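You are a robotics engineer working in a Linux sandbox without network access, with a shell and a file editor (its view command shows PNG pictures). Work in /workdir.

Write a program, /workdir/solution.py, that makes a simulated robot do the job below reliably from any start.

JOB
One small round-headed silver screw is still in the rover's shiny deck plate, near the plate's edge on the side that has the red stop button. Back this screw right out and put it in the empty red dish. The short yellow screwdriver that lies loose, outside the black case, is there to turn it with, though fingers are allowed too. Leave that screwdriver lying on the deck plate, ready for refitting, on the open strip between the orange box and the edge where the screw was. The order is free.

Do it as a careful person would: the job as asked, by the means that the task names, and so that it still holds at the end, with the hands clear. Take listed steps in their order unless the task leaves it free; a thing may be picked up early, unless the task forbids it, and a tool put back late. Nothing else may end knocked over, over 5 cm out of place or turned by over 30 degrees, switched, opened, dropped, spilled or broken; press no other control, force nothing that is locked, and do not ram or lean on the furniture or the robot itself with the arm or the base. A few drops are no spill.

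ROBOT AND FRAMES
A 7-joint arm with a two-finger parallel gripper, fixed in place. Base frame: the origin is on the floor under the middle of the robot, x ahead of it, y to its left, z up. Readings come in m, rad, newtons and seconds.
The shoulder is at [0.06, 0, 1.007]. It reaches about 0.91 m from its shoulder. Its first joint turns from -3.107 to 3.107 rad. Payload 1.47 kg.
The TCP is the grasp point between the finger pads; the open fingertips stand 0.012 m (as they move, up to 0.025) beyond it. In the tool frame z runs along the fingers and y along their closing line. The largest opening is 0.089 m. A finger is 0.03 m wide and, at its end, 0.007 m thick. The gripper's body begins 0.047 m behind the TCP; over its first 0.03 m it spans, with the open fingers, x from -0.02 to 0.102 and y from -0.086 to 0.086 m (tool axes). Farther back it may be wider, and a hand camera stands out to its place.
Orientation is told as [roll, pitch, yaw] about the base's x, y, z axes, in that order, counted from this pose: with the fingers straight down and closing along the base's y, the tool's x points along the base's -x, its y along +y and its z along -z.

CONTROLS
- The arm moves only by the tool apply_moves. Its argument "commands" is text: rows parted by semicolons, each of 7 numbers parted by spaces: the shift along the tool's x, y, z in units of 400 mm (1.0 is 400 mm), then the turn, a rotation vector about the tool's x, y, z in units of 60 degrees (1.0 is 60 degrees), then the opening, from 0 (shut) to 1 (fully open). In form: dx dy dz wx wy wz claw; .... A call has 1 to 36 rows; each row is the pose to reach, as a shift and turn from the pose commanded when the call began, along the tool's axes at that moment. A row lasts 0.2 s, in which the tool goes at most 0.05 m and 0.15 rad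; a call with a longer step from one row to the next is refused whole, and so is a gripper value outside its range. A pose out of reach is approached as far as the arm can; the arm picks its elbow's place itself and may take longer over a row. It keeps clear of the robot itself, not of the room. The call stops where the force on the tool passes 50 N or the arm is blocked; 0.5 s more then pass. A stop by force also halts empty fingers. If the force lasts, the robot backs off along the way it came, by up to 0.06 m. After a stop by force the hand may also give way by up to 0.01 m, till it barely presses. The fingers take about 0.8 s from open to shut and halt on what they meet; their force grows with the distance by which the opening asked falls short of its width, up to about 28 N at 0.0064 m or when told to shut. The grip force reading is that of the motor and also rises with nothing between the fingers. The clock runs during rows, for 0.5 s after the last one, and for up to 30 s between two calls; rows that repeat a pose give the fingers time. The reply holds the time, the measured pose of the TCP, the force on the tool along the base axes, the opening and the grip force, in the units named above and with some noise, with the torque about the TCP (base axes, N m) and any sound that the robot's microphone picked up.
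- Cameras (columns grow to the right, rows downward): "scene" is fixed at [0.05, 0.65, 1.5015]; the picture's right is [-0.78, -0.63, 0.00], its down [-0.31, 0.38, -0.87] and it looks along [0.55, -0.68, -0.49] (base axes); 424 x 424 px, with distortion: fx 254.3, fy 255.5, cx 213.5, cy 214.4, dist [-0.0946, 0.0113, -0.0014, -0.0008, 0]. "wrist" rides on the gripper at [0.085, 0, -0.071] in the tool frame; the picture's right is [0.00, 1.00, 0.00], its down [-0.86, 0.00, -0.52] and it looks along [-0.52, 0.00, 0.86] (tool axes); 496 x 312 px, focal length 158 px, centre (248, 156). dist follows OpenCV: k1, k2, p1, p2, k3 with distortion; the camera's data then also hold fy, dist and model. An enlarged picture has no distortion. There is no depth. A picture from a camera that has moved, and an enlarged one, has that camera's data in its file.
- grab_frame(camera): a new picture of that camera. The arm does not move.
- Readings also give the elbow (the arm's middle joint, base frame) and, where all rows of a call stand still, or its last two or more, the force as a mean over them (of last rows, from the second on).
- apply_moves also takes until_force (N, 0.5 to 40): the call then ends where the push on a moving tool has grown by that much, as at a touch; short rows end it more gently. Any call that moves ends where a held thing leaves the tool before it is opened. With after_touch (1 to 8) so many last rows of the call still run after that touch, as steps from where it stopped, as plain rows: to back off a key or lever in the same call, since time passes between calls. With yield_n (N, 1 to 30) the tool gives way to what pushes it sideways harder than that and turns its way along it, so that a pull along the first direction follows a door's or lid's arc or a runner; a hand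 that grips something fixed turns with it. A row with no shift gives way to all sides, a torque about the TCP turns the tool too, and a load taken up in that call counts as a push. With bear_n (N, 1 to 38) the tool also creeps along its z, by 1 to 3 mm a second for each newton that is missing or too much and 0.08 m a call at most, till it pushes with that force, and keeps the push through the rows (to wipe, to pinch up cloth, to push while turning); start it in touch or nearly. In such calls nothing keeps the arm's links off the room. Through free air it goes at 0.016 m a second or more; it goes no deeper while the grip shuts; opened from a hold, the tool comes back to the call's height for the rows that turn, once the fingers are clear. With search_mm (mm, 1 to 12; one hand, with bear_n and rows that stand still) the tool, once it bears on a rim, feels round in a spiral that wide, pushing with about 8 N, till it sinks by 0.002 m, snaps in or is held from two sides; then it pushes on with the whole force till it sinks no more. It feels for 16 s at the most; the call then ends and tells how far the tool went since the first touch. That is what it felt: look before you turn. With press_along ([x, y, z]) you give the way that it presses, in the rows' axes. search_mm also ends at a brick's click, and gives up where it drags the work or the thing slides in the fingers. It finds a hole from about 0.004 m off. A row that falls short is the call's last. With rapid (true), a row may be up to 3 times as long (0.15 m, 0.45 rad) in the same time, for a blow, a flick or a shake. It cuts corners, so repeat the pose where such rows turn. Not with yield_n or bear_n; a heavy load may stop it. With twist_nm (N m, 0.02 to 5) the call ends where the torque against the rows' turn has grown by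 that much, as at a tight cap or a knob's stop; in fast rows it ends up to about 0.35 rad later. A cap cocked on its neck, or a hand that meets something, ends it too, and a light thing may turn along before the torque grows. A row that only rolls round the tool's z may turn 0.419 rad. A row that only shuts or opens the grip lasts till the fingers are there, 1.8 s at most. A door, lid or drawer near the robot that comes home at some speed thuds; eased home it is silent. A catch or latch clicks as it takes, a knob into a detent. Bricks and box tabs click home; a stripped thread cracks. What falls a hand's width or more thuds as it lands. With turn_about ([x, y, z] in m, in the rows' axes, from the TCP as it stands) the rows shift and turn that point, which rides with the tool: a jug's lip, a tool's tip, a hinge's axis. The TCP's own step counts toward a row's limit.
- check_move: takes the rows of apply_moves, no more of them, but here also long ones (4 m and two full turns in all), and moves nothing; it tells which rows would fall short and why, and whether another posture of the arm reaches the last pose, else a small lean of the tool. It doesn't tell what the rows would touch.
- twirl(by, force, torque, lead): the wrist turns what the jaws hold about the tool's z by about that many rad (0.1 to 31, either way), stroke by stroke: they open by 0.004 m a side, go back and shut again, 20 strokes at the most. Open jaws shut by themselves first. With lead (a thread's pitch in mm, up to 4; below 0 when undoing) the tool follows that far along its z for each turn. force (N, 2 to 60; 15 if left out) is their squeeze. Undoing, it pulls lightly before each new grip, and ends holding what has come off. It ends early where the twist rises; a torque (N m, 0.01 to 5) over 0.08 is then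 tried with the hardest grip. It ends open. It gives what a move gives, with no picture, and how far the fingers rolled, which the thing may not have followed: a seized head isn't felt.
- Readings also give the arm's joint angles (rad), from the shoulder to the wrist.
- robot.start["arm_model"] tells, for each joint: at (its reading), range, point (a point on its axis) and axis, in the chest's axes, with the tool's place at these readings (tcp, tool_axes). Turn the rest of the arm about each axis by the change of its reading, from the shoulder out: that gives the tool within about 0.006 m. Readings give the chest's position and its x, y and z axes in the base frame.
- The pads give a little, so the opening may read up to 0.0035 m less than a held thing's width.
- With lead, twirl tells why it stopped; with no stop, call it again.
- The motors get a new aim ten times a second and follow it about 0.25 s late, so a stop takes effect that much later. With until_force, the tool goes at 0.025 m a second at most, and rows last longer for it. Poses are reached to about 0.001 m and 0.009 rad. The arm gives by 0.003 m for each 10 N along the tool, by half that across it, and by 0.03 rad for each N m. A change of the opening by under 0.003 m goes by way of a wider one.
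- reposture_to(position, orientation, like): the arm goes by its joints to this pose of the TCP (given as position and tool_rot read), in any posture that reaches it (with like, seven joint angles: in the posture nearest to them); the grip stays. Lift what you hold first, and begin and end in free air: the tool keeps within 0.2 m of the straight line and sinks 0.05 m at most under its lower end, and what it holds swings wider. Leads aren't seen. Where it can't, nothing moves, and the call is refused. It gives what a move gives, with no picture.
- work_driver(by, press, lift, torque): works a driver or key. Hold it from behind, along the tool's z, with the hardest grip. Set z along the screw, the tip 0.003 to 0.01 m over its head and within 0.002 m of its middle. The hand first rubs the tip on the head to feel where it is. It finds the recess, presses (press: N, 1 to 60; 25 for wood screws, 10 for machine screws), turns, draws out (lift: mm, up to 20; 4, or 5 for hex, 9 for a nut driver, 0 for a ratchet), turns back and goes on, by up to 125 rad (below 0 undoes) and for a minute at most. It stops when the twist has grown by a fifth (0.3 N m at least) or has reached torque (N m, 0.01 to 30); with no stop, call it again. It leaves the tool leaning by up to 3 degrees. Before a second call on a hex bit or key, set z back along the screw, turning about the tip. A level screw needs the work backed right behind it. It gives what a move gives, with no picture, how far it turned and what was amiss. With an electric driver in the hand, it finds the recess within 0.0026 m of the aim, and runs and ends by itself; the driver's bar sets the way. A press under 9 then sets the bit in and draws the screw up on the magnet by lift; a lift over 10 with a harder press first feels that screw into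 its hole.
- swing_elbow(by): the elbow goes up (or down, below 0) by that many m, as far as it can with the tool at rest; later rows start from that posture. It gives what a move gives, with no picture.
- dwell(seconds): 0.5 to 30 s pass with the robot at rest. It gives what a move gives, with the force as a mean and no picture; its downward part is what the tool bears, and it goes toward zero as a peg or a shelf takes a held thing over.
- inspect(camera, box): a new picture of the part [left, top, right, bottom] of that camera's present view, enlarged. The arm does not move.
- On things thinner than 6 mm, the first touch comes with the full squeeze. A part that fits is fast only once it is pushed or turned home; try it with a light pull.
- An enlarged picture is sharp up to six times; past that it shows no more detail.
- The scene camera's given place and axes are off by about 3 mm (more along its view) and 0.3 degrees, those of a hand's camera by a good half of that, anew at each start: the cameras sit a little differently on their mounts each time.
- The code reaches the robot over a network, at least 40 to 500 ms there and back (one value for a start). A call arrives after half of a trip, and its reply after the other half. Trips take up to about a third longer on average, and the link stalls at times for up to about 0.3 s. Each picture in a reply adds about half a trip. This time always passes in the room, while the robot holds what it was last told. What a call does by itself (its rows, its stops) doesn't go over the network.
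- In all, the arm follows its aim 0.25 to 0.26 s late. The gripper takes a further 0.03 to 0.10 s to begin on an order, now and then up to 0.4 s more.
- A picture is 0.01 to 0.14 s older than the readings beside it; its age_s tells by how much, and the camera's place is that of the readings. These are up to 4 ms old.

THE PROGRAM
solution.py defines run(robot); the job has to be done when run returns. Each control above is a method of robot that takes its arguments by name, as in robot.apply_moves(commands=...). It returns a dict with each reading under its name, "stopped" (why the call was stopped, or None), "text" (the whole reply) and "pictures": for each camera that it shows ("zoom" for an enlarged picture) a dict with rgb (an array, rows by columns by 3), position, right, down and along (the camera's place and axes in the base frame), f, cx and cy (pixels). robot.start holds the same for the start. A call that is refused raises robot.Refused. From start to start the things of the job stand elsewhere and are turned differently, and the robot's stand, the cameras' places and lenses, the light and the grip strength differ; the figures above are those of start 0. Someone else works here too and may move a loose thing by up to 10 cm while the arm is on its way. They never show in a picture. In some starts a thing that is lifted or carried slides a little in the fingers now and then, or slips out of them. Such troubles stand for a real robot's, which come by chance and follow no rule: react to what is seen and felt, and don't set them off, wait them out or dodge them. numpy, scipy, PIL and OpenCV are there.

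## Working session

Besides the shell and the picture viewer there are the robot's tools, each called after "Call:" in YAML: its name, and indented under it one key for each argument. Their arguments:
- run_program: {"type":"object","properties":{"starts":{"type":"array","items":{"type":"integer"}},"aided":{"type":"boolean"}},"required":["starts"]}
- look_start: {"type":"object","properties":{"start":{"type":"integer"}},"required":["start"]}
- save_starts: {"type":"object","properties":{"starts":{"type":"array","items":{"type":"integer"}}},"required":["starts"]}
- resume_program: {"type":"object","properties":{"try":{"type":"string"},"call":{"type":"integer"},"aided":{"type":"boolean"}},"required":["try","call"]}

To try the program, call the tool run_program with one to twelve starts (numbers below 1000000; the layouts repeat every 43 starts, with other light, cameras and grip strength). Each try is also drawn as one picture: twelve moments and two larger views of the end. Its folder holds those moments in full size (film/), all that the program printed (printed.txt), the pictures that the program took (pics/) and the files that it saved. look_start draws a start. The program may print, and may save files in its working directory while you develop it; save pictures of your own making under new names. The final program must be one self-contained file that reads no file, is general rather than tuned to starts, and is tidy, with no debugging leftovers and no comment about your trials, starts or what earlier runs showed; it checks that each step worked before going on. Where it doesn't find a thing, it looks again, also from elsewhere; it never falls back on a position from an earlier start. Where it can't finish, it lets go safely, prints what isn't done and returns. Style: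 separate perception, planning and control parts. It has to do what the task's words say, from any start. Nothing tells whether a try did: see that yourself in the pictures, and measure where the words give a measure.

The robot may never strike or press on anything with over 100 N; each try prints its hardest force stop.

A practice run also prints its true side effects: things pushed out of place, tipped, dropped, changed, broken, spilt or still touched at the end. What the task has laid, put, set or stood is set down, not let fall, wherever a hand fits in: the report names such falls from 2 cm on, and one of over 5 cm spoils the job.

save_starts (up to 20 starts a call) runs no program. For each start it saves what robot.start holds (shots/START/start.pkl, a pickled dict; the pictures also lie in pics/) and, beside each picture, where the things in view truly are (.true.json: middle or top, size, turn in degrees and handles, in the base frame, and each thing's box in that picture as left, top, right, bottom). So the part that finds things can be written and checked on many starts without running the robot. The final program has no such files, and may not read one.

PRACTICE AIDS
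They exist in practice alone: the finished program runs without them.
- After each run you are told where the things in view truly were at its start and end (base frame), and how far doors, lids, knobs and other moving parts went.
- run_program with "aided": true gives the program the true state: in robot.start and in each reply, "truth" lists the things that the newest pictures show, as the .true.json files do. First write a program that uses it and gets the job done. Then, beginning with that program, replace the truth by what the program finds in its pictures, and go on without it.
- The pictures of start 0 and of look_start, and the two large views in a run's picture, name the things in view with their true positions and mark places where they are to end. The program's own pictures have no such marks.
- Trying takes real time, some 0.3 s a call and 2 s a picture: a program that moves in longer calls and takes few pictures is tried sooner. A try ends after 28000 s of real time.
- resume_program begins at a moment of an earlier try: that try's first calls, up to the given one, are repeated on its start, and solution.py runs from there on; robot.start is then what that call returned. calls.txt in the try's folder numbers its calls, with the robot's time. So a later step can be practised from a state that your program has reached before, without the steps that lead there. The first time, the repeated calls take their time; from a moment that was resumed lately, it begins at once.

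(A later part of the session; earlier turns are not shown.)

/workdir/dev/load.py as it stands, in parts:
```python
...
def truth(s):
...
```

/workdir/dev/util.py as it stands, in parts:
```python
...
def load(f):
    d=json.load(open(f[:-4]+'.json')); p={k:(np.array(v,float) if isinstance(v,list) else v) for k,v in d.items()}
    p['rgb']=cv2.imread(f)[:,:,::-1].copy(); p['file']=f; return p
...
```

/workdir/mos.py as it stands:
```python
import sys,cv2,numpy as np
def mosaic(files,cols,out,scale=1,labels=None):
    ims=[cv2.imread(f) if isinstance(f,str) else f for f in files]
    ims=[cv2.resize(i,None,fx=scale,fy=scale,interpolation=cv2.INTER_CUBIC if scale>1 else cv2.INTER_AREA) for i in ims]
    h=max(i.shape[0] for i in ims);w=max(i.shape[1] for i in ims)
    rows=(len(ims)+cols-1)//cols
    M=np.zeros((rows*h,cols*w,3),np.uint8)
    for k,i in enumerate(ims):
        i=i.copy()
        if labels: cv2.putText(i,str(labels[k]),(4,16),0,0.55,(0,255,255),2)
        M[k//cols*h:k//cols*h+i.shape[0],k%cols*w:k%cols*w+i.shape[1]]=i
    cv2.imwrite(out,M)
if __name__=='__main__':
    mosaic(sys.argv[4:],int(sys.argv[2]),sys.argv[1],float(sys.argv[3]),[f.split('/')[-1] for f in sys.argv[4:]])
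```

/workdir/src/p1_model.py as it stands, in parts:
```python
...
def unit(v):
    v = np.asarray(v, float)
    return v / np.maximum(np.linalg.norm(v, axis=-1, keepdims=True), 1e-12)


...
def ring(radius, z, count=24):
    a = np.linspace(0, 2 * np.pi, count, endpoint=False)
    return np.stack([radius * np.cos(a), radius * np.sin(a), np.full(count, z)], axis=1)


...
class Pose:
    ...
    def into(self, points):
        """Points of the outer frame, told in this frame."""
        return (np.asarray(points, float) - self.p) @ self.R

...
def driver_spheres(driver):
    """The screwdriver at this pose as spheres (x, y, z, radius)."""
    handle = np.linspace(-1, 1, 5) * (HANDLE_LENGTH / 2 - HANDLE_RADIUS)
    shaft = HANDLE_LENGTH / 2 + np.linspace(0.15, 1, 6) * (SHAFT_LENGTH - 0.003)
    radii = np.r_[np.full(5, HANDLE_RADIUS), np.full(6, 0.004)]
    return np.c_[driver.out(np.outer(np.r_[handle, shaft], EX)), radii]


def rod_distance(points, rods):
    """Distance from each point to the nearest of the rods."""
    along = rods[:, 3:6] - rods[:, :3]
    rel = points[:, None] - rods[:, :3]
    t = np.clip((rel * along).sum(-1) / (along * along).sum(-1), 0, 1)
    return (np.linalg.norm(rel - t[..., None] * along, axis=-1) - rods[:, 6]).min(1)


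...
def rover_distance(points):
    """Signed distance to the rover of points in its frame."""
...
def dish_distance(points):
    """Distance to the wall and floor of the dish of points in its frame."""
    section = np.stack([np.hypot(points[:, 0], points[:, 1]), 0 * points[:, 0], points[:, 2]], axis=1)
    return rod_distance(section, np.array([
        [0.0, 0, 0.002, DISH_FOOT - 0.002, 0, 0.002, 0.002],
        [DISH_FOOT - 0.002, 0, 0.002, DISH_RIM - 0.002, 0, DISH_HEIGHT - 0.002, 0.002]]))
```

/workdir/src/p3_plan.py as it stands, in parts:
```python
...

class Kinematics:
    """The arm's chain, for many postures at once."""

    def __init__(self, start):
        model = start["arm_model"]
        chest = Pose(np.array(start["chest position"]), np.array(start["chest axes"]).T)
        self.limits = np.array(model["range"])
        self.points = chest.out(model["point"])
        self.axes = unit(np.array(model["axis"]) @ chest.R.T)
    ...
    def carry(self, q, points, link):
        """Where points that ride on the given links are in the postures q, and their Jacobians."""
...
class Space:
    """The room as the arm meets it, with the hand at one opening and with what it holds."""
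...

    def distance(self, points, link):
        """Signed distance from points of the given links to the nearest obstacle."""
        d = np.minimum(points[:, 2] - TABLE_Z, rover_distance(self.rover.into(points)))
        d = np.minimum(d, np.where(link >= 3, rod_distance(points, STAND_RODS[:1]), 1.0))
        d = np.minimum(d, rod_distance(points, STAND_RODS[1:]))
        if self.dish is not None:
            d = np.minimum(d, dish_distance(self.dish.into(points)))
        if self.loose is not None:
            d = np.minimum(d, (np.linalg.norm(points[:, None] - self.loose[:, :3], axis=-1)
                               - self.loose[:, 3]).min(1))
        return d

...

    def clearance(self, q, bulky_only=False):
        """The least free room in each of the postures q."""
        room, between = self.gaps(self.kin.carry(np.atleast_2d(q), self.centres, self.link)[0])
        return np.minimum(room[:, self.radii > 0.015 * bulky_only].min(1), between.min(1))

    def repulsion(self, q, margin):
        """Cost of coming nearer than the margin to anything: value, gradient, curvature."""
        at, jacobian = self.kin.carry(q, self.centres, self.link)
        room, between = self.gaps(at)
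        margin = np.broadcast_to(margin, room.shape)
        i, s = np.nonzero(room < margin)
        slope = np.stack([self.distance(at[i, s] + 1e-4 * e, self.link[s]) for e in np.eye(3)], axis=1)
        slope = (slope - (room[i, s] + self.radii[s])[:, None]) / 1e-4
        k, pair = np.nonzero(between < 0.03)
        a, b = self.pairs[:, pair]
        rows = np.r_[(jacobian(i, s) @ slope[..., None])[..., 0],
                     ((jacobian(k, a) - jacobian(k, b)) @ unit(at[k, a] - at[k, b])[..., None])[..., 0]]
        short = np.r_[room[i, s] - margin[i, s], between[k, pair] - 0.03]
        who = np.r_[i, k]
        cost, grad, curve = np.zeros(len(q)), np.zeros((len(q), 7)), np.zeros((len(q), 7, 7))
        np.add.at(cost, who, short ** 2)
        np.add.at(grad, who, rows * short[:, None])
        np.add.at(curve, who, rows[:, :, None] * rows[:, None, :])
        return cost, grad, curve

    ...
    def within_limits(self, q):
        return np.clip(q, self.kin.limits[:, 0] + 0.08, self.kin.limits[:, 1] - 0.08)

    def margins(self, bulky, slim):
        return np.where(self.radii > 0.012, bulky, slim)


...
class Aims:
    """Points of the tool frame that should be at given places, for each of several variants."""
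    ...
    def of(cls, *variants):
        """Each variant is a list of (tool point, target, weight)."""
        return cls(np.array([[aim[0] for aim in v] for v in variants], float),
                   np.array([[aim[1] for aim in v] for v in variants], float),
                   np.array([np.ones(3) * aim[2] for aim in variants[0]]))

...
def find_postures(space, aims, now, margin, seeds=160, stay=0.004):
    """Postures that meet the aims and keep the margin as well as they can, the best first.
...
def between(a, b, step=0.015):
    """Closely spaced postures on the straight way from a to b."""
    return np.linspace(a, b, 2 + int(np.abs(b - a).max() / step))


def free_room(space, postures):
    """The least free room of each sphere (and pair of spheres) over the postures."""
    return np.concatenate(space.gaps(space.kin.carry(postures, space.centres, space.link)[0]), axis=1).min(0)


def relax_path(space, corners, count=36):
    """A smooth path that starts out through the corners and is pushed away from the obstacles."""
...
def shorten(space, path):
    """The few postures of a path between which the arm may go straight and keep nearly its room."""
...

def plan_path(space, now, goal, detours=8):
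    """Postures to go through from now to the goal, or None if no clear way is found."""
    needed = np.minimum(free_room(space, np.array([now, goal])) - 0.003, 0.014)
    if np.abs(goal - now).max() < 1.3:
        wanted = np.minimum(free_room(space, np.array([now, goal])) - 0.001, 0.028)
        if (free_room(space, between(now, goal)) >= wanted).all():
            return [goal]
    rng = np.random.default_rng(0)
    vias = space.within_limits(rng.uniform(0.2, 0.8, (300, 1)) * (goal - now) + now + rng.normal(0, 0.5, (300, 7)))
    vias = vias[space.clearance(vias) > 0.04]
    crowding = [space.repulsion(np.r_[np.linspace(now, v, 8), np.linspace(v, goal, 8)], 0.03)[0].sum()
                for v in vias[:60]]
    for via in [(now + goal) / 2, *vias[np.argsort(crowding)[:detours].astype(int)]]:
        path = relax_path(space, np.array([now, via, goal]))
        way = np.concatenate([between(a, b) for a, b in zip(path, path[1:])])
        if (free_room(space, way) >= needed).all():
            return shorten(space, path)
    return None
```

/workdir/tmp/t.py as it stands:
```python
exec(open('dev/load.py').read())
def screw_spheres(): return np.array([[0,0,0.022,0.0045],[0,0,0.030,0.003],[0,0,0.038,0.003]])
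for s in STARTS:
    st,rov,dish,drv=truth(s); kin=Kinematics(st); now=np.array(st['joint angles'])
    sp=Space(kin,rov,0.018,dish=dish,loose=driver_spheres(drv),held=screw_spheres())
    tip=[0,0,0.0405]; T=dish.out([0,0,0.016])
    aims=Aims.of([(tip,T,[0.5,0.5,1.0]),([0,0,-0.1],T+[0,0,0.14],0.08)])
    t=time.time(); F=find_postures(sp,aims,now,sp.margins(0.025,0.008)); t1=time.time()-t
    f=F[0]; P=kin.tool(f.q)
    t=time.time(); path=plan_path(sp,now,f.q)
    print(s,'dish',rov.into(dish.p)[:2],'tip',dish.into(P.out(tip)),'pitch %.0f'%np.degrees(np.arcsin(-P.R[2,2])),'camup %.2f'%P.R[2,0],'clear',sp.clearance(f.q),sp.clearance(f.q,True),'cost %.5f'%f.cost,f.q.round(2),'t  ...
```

```bash
cd /workdir; python3 - <<'E'
s=open('src/p3_plan.py').read()
old=s[s.index('    def distance(self, points, link):'):s.index('    def clearance(self')]
new='''    def room(self, points, sphere):
        """Free room round the given spheres when they are at these points.

        The table and the loose things are known more exactly than the rover, so the room
        toward them counts double.
        """
        radius = self.radii[sphere]
        exact = [points[:, 2] - TABLE_Z]
        if self.dish is not None:
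            exact.append(dish_distance(self.dish.into(points)))
        if self.loose is not None:
            exact.append((np.linalg.norm(points[:, None] - self.loose[:, :3], axis=-1) - self.loose[:, 3]).min(1))
        rough = [rover_distance(self.rover.into(points)), rod_distance(points, STAND_RODS[1:]),
                 np.where(self.link[sphere] >= 3, rod_distance(points, STAND_RODS[:1]), 1.0)]
        return np.minimum(2 * (np.minimum.reduce(exact) - radius), np.minimum.reduce(rough) - radius)

    def gaps(self, at):
        """Free room round each sphere, and between the spheres that could meet each other."""
        room = self.room(at.reshape(-1, 3), np.tile(np.arange(at.shape[1]), len(at))).reshape(len(at), -1)
        a, b = self.pairs
        return room, np.linalg.norm(at[:, a] - at[:, b], axis=-1) - self.radii[a] - self.radii[b]

'''
s=s.replace(old,new)
s=s.replace('''        slope = np.stack([self.distance(at[i, s] + 1e-4 * e, self.link[s]) for e in np.eye(3)], axis=1)
        slope = (slope - (room[i, s] + self.radii[s])[:, None]) / 1e-4
''','''        slope = np.stack([self.room(at[i, s] + 1e-4 * e, s) - room[i, s] for e in np.eye(3)], axis=1) / 1e-4
''')
old=s[s.index('def plan_path('):]
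new='''def back_out(space, q):
    """Postures that lead step by step from q out to where the whole arm has ample room."""
    way = [q]
    for _ in range(10):
        if space.clearance(way[-1]) > 0.035:
            break
        tool = space.kin.tool(way[-1])
        step = 0.03 * unit(unit(space.rover.out(OPEN_AIR) - tool.p) - tool.R[:, 2])
        aims = Aims.of([(np.zeros(3), tool.p + step, 1.0)])
        way.append(find_postures(space, aims, way[-1], 0.04, seeds=0, stay=0.06)[0].q)
    return way


def plan_path(space, now, goal, detours=5):
    """Postures to go through from now to the goal, or None if no clear way is found."""
    ends = free_room(space, np.array([now, goal]))
    if np.abs(goal - now).max() < 1.3:
        if (free_room(space, between(now, goal)) >= np.minimum(ends - 0.001, 0.028)).all():
            return [goal]
    out, back = back_out(space, now), back_out(space, goal)[::-1]
    a, b = out[-1], back[0]
    rng = np.random.default_rng(0)
    vias = space.within_limits(a + rng.uniform(0.2, 0.8, (300, 1)) * (b - a) + rng.normal(0, 0.5, (300, 7)))
    vias = vias[space.clearance(vias) > 0.04][:60]
    crowding = [space.repulsion(np.r_[np.linspace(a, v, 8), np.linspace(v, b, 8)], 0.03)[0].sum() for v in vias]
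    for via in [(a + b) / 2, *vias[np.argsort(crowding)[:detours].astype(int)]]:
        path = relax_path(space, np.array([*out, via, *back]))
        way = np.concatenate([between(*leg) for leg in zip(path, path[1:])])
        if (free_room(space, way) >= np.minimum(ends - 0.004, 0.012)).all():
            return shorten(space, path)
    return None
'''
s=s.replace(old,new)
s=s.replace('class Kinematics:','OPEN_AIR = np.array([-0.05, -0.36, 0.05])  # in the rover\'s frame: over the gap between the wheels\n\n\nclass Kinematics:')
open('src/p3_plan.py','w').write(s)
E
sed -i 's/T+\[0,0,0.14\],0.08/T+[0,0,0.14],0.04/; s/sp.margins(0.025,0.008)/sp.margins(0.028,0.014)/' tmp/t.py; OMP_NUM_THREADS=1 python3 tmp/t.py
```

```text
0 dish [ 0.0867 -0.0796] tip [-0.0104  0.0039  0.0279] pitch 39 camup -0.73 clear [0.0089] [0.0227] cost 0.00041 [ 1.25  0.96 -1.02  2.35  0.5  -0.17 -2.  ] t 1.6 3.8 6
1 dish [-0.037  -0.1406] tip [-0.0016 -0.0005  0.016 ] pitch 67 camup -0.12 clear [0.0225] [0.0276] cost 0.00008 [ 2.03 -0.94 -1.68  2.37 -1.62  1.08 -2.66] t 1.4 2.2 3
2 dish [-0.1635  0.0004] tip [-0.0445 -0.0434  0.016 ] pitch 32 camup -0.53 clear [0.008] [0.0273] cost 0.00135 [ 0.94  0.41 -0.67  2.43  2.65  0.74 -0.41] t 1.7 3.0 None
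3 dish [-0.1407 -0.0286] tip [ 0.0056 -0.0127  0.037 ] pitch 28 camup -0.73 clear [0.0058] [0.023] cost 0.00088 [ 1.09  0.52 -0.07  2.08  1.75  0.92  0.03] t 2.0 3.4 None
4 dish [ 0.0389 -0.0626] tip [-0.0119 -0.0003  0.0297] pitch 39 camup -0.66 clear [0.0091] [0.0224] cost 0.00049 [ 1.32  0.76 -0.86  2.5   0.59 -0.42 -2.06] t 1.8 2.8 6
5 dish [-0.035  -0.1416] tip [-0.0007 -0.001   0.016 ] pitch 64 camup -0.24 clear [0.0225] [0.0276] cost 0.00011 [ 0.6   0.34 -0.31  2.26 -0.76  0.29 -2.71] t 1.6 1.3 3
6 dish [ 0.0309 -0.0981] tip [-0.0026  0.0034  0.018 ] pitch 45 camup -0.70 clear [0.0178] [0.0257] cost 0.00020 [-0.73  0.52  0.36  2.43  0.99 -0.76  2.72] t 1.7 1.9 5
7 dish [-0.0362 -0.1993] tip [-0.0004 -0.0001  0.0162] pitch 79 camup 0.08 clear [0.0233] [0.0279] cost 0.00005 [ 1.43 -0.97 -1.62  2.31 -1.23  1.31 -2.52] t 1.6 2.1 2
8 dish [-0.038  -0.1476] tip [-0.0015 -0.0004  0.016 ] pitch 68 camup -0.33 clear [0.0226] [0.0275] cost 0.00009 [ 0.66  0.3  -0.45  2.4  -0.13  0.11 -2.12] t 1.6 1.5 3
9 dish [ 0.0484 -0.2134] tip [-0.001   0.0004  0.0161] pitch 69 camup -0.33 clear [0.0229] [0.0277] cost 0.00007 [ 1.28  0.34 -0.79  2.31 -0.25  0.56 -1.88] t 1.6 1.8 2
10 dish [-0.2256 -0.0728] tip [-0.0347  0.0342  0.0379] pitch 21 camup 0.86 clear [0.0081] [0.0255] cost 0.00124 [-1.35 -1.68  1.71  0.73  0.4   1.8   2.27] t 2.2 4.8 None
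11 dish [-0.3258  0.0793] tip [-0.0311  0.0379  0.033 ] pitch 62 camup 0.45 clear [0.0117] [0.0158] cost 0.00138 [ 0.68  1.26  0.05  0.59 -0.55  1.11  1.66] t 1.9 1.9 3
12 dish [ 0.1544 -0.2591] tip [-0.0081  0.059   0.0109] pitch 21 camup 0.69 clear [0.0078] [0.0272] cost 0.00111 [ 0.46  0.52  0.33  2.27 -1.28  1.47 -2.72] t 1.7 1.6 2
14 dish [ 0.1228 -0.156 ] tip [-0.0063  0.0159  0.0327] pitch 38 camup -0.35 clear [0.003] [0.0181] cost 0.00086 [ 1.27  0.62 -1.09  2.23 -0.62  0.67  0.02] t 2.1 6.6 None
15 dish [ 0.0387 -0.1799] tip [-0.0006 -0.0003  0.0161] pitch 61 camup 0.49 clear [0.0226] [0.028] cost 0.00008 [-0.15  0.27  0.51  2.31 -0.9   0.86  2.39] t 1.5 1.8 3
16 dish [-0.0113 -0.2196] tip [-0.0001  0.0006  0.0161] pitch 75 camup 0.17 clear [0.023] [0.028] cost 0.00004 [-1.44  0.19  0.11  2.3  -0.33  0.81  1.52] t 1.4 1.7 2
17 dish [ 0.0586 -0.2076] tip [0.0043 0.0021 0.0171] pitch 61 camup 0.19 clear [0.0245] [0.0262] cost 0.00006 [ 0.5   0.27 -0.14  2.24 -0.55  0.92 -2.72] t 1.6 1.1 3
18 dish [-0.0251 -0.1696] tip [-0.0009 -0.0007  0.016 ] pitch 70 camup -0.10 clear [0.0227] [0.0277] cost 0.00007 [ 0.84  0.03 -0.55  2.6  -0.71  0.45 -2.71] t 1.6 1.5 3
19 dish [ 0.0007 -0.2196] tip [-0.0001  0.0006  0.0161] pitch 76 camup 0.16 clear [0.023] [0.0279] cost 0.00004 [-1.39  0.22  0.15  2.26 -0.31  0.84  1.59] t 1.4 1.6 2
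```

```bash
cd /workdir; cat > dev/viz.py <<'E'
def draw3(sp,qs,S=620):
    out=[]
    for (a,b),rng in (((0,1),((-0.5,0.4),(-0.75,0.2))),((1,2),((-0.75,0.2),(-0.36,0.45))),((0,2),((-0.5,0.4),(-0.36,0.45)))):
        W,H=int((rng[0][1]-rng[0][0])*S),int((rng[1][1]-rng[1][0])*S); im=np.full((H,W,3),255,np.uint8)
        px=lambda p:(int((p[a]-rng[0][0])*S),int((rng[1][1]-p[b])*S))
        def hull(P,c): cv2.polylines(im,[cv2.convexHull(np.array([px(p) for p in P]))],True,c,1)
        for B in ROVER_BOXES: cv2.rectangle(im,px(B[0::2]),px(B[1::2]),(150,150,150),1)
        for w in WHEELS[:2]: hull([w+p[[0,2,1]] for z in(-1,1) for p in ring(WHEEL_RADIUS,z*WHEEL_HALF_WIDTH)],(0,0,0))
        for g in ROVER_LEGS: hull([np.array([g[k],y,g[k+1]])+p[[0,2,1]] for k in(0,2) for y in g[4:6] for p in ring(g[6],0)],(90,90,90))
        for r in ROVER_RODS: cv2.line(im,px(r[:3]),px(r[3:6]),(180,180,180),int(2*r[6]*S))
        if sp.dish is not None: hull(sp.rover.into(sp.dish.out(np.r_[ring(DISH_RIM,DISH_HEIGHT),ring(DISH_FOOT,0)])),(0,0,255))
        if sp.loose is not None:
            for l in sp.loose: cv2.circle(im,px(sp.rover.into(l[:3])),int(l[3]*S),(0,200,200),-1)
        for k,q in enumerate(qs):
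            at,_=sp.kin.carry(np.array([q]),sp.centres,sp.link); room=sp.gaps(at)[0][0]
            for c,r,l,g in zip(sp.rover.into(at[0]),sp.radii,sp.link,room):
                cv2.circle(im,px(c),int(r*S),(255,0,255) if g<0.012 else (200,100,0) if l==6 else (0,160,0),1)
        out.append(im)
    H=max(i.shape[0] for i in out)
    return np.concatenate([np.pad(i,((0,H-i.shape[0]),(0,4),(0,0))) for i in out],1)
E
cat > tmp/t.py <<'E'
exec(open('dev/load.py').read()); exec(open('dev/viz.py').read())
def screw_spheres(): return np.array([[0,0,0.022,0.0045],[0,0,0.030,0.003],[0,0,0.038,0.003]])
ims=[]
for s in (0,2,3,4,10,11,14):
    st,rov,dish,drv=truth(s); kin=Kinematics(st); now=np.array(st['joint angles'])
    sp=Space(kin,rov,0.018,dish=dish,loose=driver_spheres(drv),held=screw_spheres())
    tip=[0,0,0.03]; T=dish.out([0,0,0.047])
    aims=Aims.of([(tip,T,[0.4,0.4,1.5]),([0,0,-0.1],T+[0,0,0.14],0.04)])
    t=time.time(); F=find_postures(sp,aims,now,sp.margins(0.028,0.014),seeds=300); t1=time.time()-t
    for f in F[:3]:
        P=kin.tool(f.q)
        t=time.time(); path=plan_path(sp,now,f.q)
        print(s,'dish',rov.into(dish.p)[:2],'tip',dish.into(P.out(tip)),'pitch %.0f'%np.degrees(np.arcsin(-P.R[2,2])),'camup %.2f'%P.R[2,0],'clear',sp.clearance(f.q),sp.clearance(f.q,True),'cost %.5f'%f.cost,f.q.round(2),'t %.1f %.1f'%(t1,time.time()-t),None if path is None else len(path),flush=True)
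    if s in (2,10,11): ims.append(draw3(sp,[F[0].q]))
mosaic(ims,1,'tmp/a.png')
E
OMP_NUM_THREADS=1 python3 tmp/t.py
```

```text
0 dish [ 0.0867 -0.0796] tip [-0.0022  0.0002  0.047 ] pitch 29 camup -0.79 clear [0.0275] [0.0275] cost 0.00020 [ 1.27  1.13 -1.01  2.31  0.7  -0.28 -1.94] t 3.3 3.5 5
0 dish [ 0.0867 -0.0796] tip [-0.0011  0.0006  0.0469] pitch 29 camup -0.79 clear [0.027] [0.027] cost 0.00020 [ 1.21  1.08 -0.91  2.26  0.97 -0.33 -2.25] t 3.3 4.0 7
0 dish [ 0.0867 -0.0796] tip [-0.0046 -0.0013  0.0473] pitch 29 camup -0.79 clear [0.0276] [0.0276] cost 0.00021 [ 1.33  1.18 -1.12  2.36  0.31 -0.22 -1.54] t 3.3 3.5 6
2 dish [-0.1635  0.0004] tip [-0.0242 -0.0145  0.0531] pitch 15 camup 0.52 clear [0.0063] [0.0226] cost 0.00067 [ 0.51  0.43 -0.28  2.43  2.74  1.07 -1.9 ] t 4.2 4.8 None
2 dish [-0.1635  0.0004] tip [-0.0244 -0.0142  0.0527] pitch 16 camup 0.51 clear [0.0061] [0.022] cost 0.00067 [ 0.83  0.48 -0.58  2.44  2.75  1.1  -1.77] t 4.2 5.1 None
2 dish [-0.1635  0.0004] tip [-0.0199 -0.0239  0.0568] pitch 8 camup 0.62 clear [0.0065] [0.0252] cost 0.00081 [ 1.8   1.62 -1.12  2.45 -2.8   1.15 -0.88] t 4.2 2.9 6
3 dish [-0.1407 -0.0286] tip [ 0.0118 -0.0192  0.0476] pitch 25 camup -0.74 clear [0.0117] [0.023] cost 0.00034 [ 1.06  0.53 -0.06  2.08  1.77  0.98 -0.03] t 3.5 4.2 None
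3 dish [-0.1407 -0.0286] tip [ 0.0168 -0.0204  0.0511] pitch 21 camup 0.39 clear [0.0092] [0.0236] cost 0.00039 [ 1.06  0.56 -0.1   2.09  1.82  1.07 -1.47] t 3.5 3.6 None
3 dish [-0.1407 -0.0286] tip [ 0.0091 -0.0204  0.0477] pitch 25 camup -0.74 clear [0.0117] [0.0227] cost 0.00039 [ 0.19  0.81  0.93  2.08  1.33  0.47 -0.  ] t 3.5 4.6 None
4 dish [ 0.0389 -0.0626] tip [-0.0146  0.0047  0.0486] pitch 30 camup 0.59 clear [0.0184] [0.0256] cost 0.00019 [ 1.09  0.45 -0.75  2.31 -1.88  0.55 -2.72] t 3.0 2.4 4
4 dish [ 0.0389 -0.0626] tip [-0.0087  0.0005  0.0476] pitch 29 camup -0.74 clear [0.0238] [0.0265] cost 0.00023 [ 1.59  1.14 -1.08  2.45  0.51 -0.25 -1.6 ] t 3.0 4.1 8
4 dish [ 0.0389 -0.0626] tip [-0.0169  0.0122  0.0481] pitch 30 camup -0.41 clear [0.0159] [0.0258] cost 0.00023 [ 1.    0.42 -0.63  2.31 -1.83  0.61 -1.53] t 3.0 1.8 5
10 dish [-0.2256 -0.0728] tip [-0.0285  0.0291  0.0518] pitch 13 camup 0.98 clear [0.0122] [0.0215] cost 0.00050 [-1.29 -1.68  1.81  0.84  0.2   1.73  1.88] t 3.6 4.2 None
10 dish [-0.2256 -0.0728] tip [-0.0277  0.03    0.0517] pitch 13 camup 0.97 clear [0.0106] [0.0213] cost 0.00053 [-1.28 -1.4   2.25  1.08 -0.27  1.56  2.04] t 3.6 4.1 None
10 dish [-0.2256 -0.0728] tip [-0.0287  0.0289  0.0517] pitch 13 camup 0.98 clear [0.0125] [0.0213] cost 0.00070 [ 1.39  1.26  0.06  0.91 -1.07  1.92  2.37] t 3.6 2.3 6
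11 dish [-0.3258  0.0793] tip [-0.0325  0.0466  0.0498] pitch 62 camup 0.42 clear [0.0142] [0.0206] cost 0.00080 [ 0.67  1.25  0.08  0.58 -0.55  1.1   1.65] t 3.5 2.3 3
11 dish [-0.3258  0.0793] tip [-0.0258  0.0474  0.051 ] pitch 63 camup 0.27 clear [0.0189] [0.0215] cost 0.00086 [ 0.64  1.26  0.12  0.58 -0.57  1.08  0.22] t 3.5 2.3 4
14 dish [ 0.1228 -0.156 ] tip [-0.0062  0.0316  0.0478] pitch 36 camup -0.29 clear [0.0101] [0.0263] cost 0.00043 [ 1.56  1.01 -1.34  2.35  0.05  0.42 -0.43] t 3.5 5.5 None
14 dish [ 0.1228 -0.156 ] tip [-0.0071  0.0316  0.0478] pitch 36 camup -0.30 clear [0.01] [0.026] cost 0.00044 [ 1.27  0.51 -1.08  2.28 -0.87  0.65  0.22] t 3.5 6.4 None
14 dish [ 0.1228 -0.156 ] tip [-0.0094  0.0374  0.0498] pitch 37 camup -0.16 clear [0.0118] [0.0217] cost 0.00045 [ 2.25 -0.99 -1.7   2.21 -1.77  1.84 -2.11] t 3.5 1.7 2
```

View /workdir/tmp/a.png

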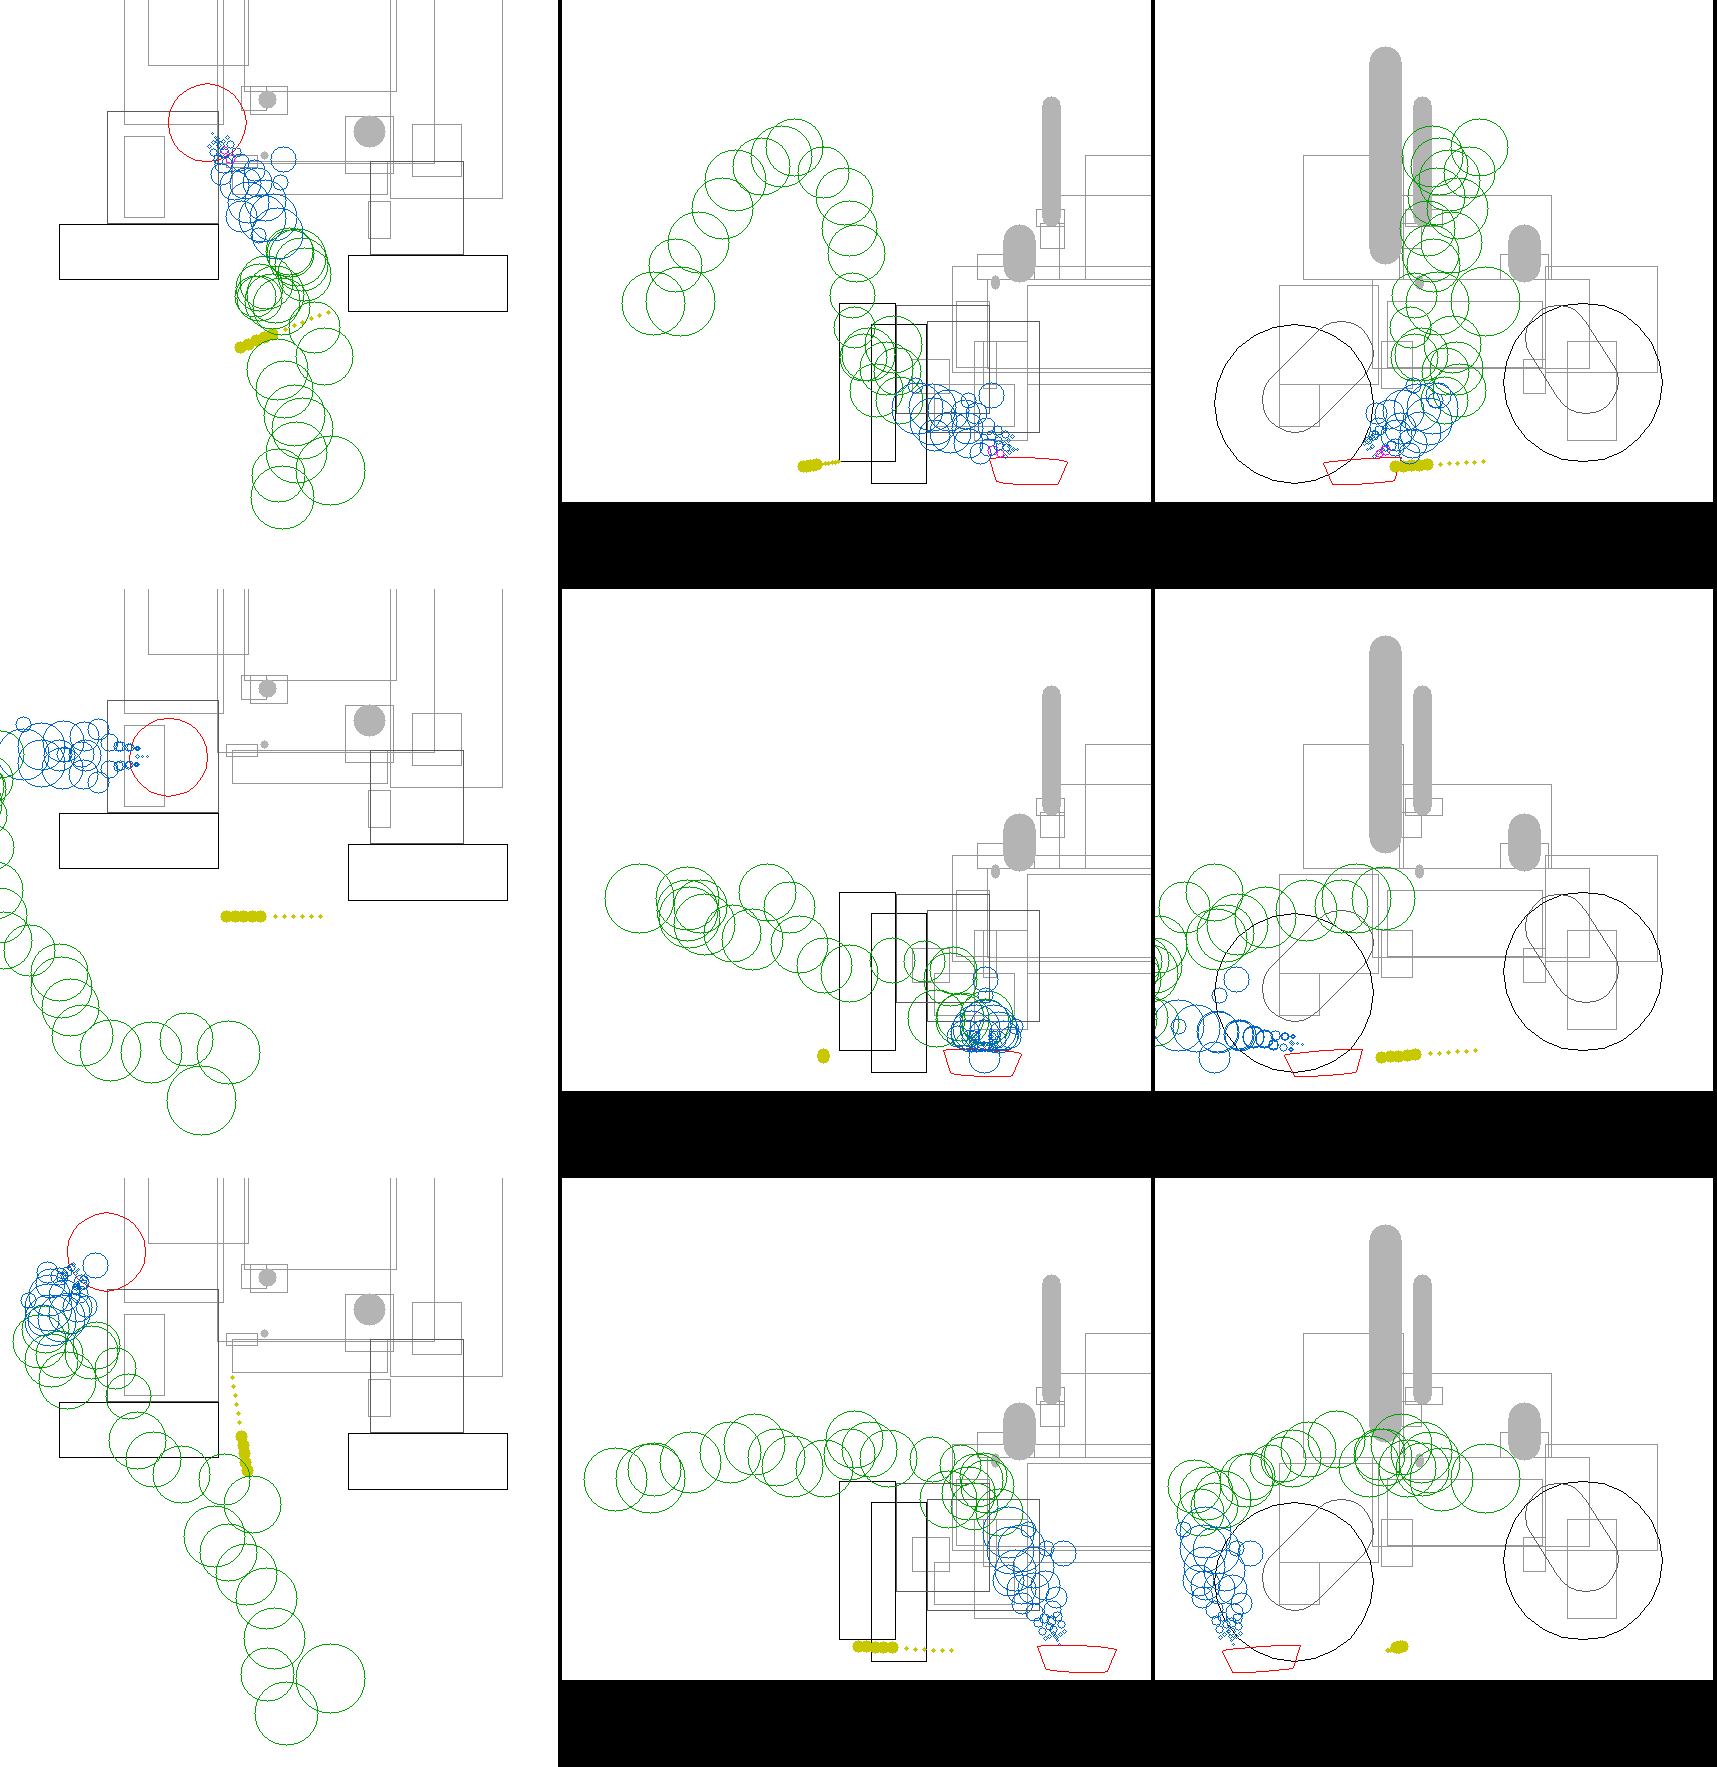

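```bash
cd /workdir; ls runs/003_start1/pics/*.png runs/004_start1/pics/*.png runs/005_start1/pics/*.png runs/006_start1/pics/*.png runs/013_start1/pics/*.png | tr '\n' ' '; python3 mos.py tmp/a.png 4 0.95 $(ls runs/003_start1/pics/*zoom.png runs/013_start1/pics/*zoom.png runs/006_start1/pics/*zoom.png| head -20); tail -20 runs/006_start1/printed.txt | cut -c1-250; cat dev/t2.py | head -70
```

```text
runs/003_start1/pics/000_scene.png runs/003_start1/pics/000_wrist.png runs/003_start1/pics/002_zoom.png runs/003_start1/pics/004_wrist.png runs/003_start1/pics/005_zoom.png runs/003_start1/pics/007_zoom.png runs/003_start1/pics/008_zoom.png runs/003_start1/pics/009_scene.png runs/003_start1/pics/010_zoom.png runs/004_start1/pics/000_scene.png runs/004_start1/pics/000_wrist.png runs/004_start1/pics/002_zoom.png runs/004_start1/pics/004_zoom.png runs/004_start1/pics/006_zoom.png runs/004_start1/pics/010_zoom.png runs/004_start1/pics/012_zoom.png runs/004_start1/pics/015_zoom.png runs/005_start1/pics/000_scene.png runs/005_start1/pics/000_wrist.png runs/005_start1/pics/029_zoom.png runs/005_start1/pics/031_zoom.png runs/005_start1/pics/034_zoom.png runs/005_start1/pics/035_wrist.png runs/005_start1/pics/037_zoom.png runs/005_start1/pics/038_wrist.png runs/005_start1/pics/040_zoom.png runs/005_start1/pics/041_wrist.png runs/005_start1/pics/044_zoom.png runs/005_start1/pics/045_wrist.png runs/006_start1/pics/000_scene.png runs/006_start1/pics/000_wrist.png runs/006_start1/pics/006_zoom.png runs/006_start1/pics/024_zoom.png runs/006_start1/pics/030_zoom.png runs/006_start1/pics/031_wrist.png runs/013_start1/pics/000_scene.png runs/013_start1/pics/000_wrist.png runs/013_start1/pics/002_wrist.png runs/013_start1/pics/004_wrist.png runs/013_start1/pics/006_wrist.png runs/013_start1/pics/009_wrist.png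 runs/013_start1/pics/011_wrist.png runs/013_start1/pics/013_wrist.png runs/013_start1/pics/016_wrist.png runs/013_start1/pics/018_wrist.png runs/013_start1/pics/020_wrist.png runs/013_start1/pics/022_wrist.png runs/013_start1/pics/025_wrist.png runs/013_start1/pics/027_wrist.png runs/013_start1/pics/029_wrist.png runs/013_start1/pics/031_wrist.png runs/013_start1/pics/033_wrist.png runs/013_start1/pics/036_wrist.png runs/013_start1/pics/038_wrist.png runs/013_start1/pics/043_zoom.png runs/013_start1/pics/047_zoom.png runs/013_start1/pics/049_scene.png runs/013_start1/pics/050_zoom.png runs/013_start1/pics/055_zoom.png runs/013_start1/pics/058_zoom.png runs/013_start1/pics/059_scene.png runs/013_start1/pics/061_scene.png runs/013_start1/pics/063_scene.png runs/013_start1/pics/065_zoom.png 0 8.7 F [3.87 1.3  3.52] w 0.0091 tq [-0.01, 0.11, 0.05] off [ 0.6 -0.8  1.4] h 0.0185
[([0.615, 0.104, 1.073], 2.0)]
1 13.8 F [0.78 0.53 3.68] w 0.0087 tq [-0.02, 0.01, 0.03] off [ 0.1 -0.4  1.4] h 0.0187
2 18.9 F [ 3.12 -0.13  1.88] w 0.0092 tq [0.0, 0.08, -0.01] off [ 0.4 -0.6  0.9] h 0.0189
3 24.1 F [-0.07  0.03  2.67] w 0.0091 tq [0.05, -0.03, -0.01] off [-0.5 -0.5  0.9] h 0.0191
4 29.2 F [-0.07  0.41  2.46] w 0.0092 tq [0.02, -0.02, 0.0] off [ 0.1 -0.1  0.4] h 0.0193
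5 34.4 F [0.76 0.37 5.31] w 0.0087 tq [-0.04, 0.04, -0.01] off [ 0.  -0.1  1.1] h 0.0195
6 40.2 F [0.73 0.51 1.15] w 0.0092 tq [-0.02, 0.03, 0.03] off [-0.2 -0.2  0.6] h 0.0197
[([0.615, 0.104, 1.074], -172.0)]
7 46.1 F [-0.   -0.28 -0.27] w 0.0087 tq [0.0, 0.02, -0.04] off [-0.1  0.2 -1.2] h 0.0199
pull 0.09947722268981223
out time: 49.6 | position: [0.613, 0.0997, 1.1284] | tool_rot: [0.05, -0.061, 0.347] | wrist_force: [-0.1, 0.4, 1.1] | wrist_torque: [0.0, -0.02, 0.04] | width: 0.0087 | finger_force: 23.2 | joint angles: [2.463, -0.661, -1.719, 1.171, -0.634, 1.728,
[{'name': 'deck screw', 'centre': [0.615, 0.102, 1.096], 'size': [0.009, 0.009, 0.022], 'yaw': -82.0, 'tilt': 5, 'foot_top_z': [1.085, 1.108]}]
import sys
st=pickle.load(open('shots/8/start.pkl','rb')); k=Kin(st)
log=pickle.load(open(sys.argv[1]+'/log.pkl','rb'))+[l for l in pickle.load(open('runs/010_start8/log.pkl','rb')) if l[2]<0.02]
def frames(q):
    R=np.eye(3); t=np.zeros(3); out=[]
    for i in range(7):
        Ri=cv2.Rodrigues(k.ax[i]*(q[i]-k.q0[i]))[0]
        t=t+R@(k.pt[i]-Ri@k.pt[i]); R=R@Ri; out.append((R.copy(),t.copy()))
    return out
F0=frames(np.zeros(7)); P0,_,tcp0,R00=k.chain(np.zeros(7))
from dev.ortho import ortho
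ims=[]
for link,cen,half,res in ((6,tcp0-[0,0,0.07],(0.13,0.09,0.11),0.002),(5,P0[5]+[-0.04,0,0.02],(0.13,0.13,0.11),0.003),(4,P0[5]+[0,0,-0.07],(0.13,0.13,0.15),0.003)):
    G=np.stack(np.meshgrid(*[np.arange(-h,h,res) for h in half],indexing='ij'),-1).reshape(-1,3)+cen
    Rl,tl=F0[link]; L=(G-tl)@Rl; miss=np.zeros(len(G))
    for pic,q,w,p,rot in log:
        R,t=frames(q)[link]; uv=proj(pic,L@R.T+t).astype(int)
        hsv=cv2.cvtColor(pic['rgb'],cv2.COLOR_RGB2HSV); bg=(hsv[...,1]>130)&(hsv[...,2]>50)
        ok=(uv>=0).all(1)&(uv<424).all(1); miss[ok]+=bg[uv[ok,1],uv[ok,0]]
    S=G[miss<=1]
    S=(S-tcp0)@R00 if link==6 else S-P0[5]
    c=((cen-tcp0)@R00 if link==6 else cen-P0[5])
    np.save(f'tmp/hull{link}.npy',S)
    col=np.zeros((len(S),3),np.uint8)
    row=[ortho(S,col,ax,[(c[i]-0.15,c[i]+0.15) for i in ax],1700) for ax in((0,2),(1,2),(0,1))]
    ims.append(np.hstack([r[:508,:508] for r in row]))
cv2.imwrite('tmp/a.png',np.vstack(ims))
```

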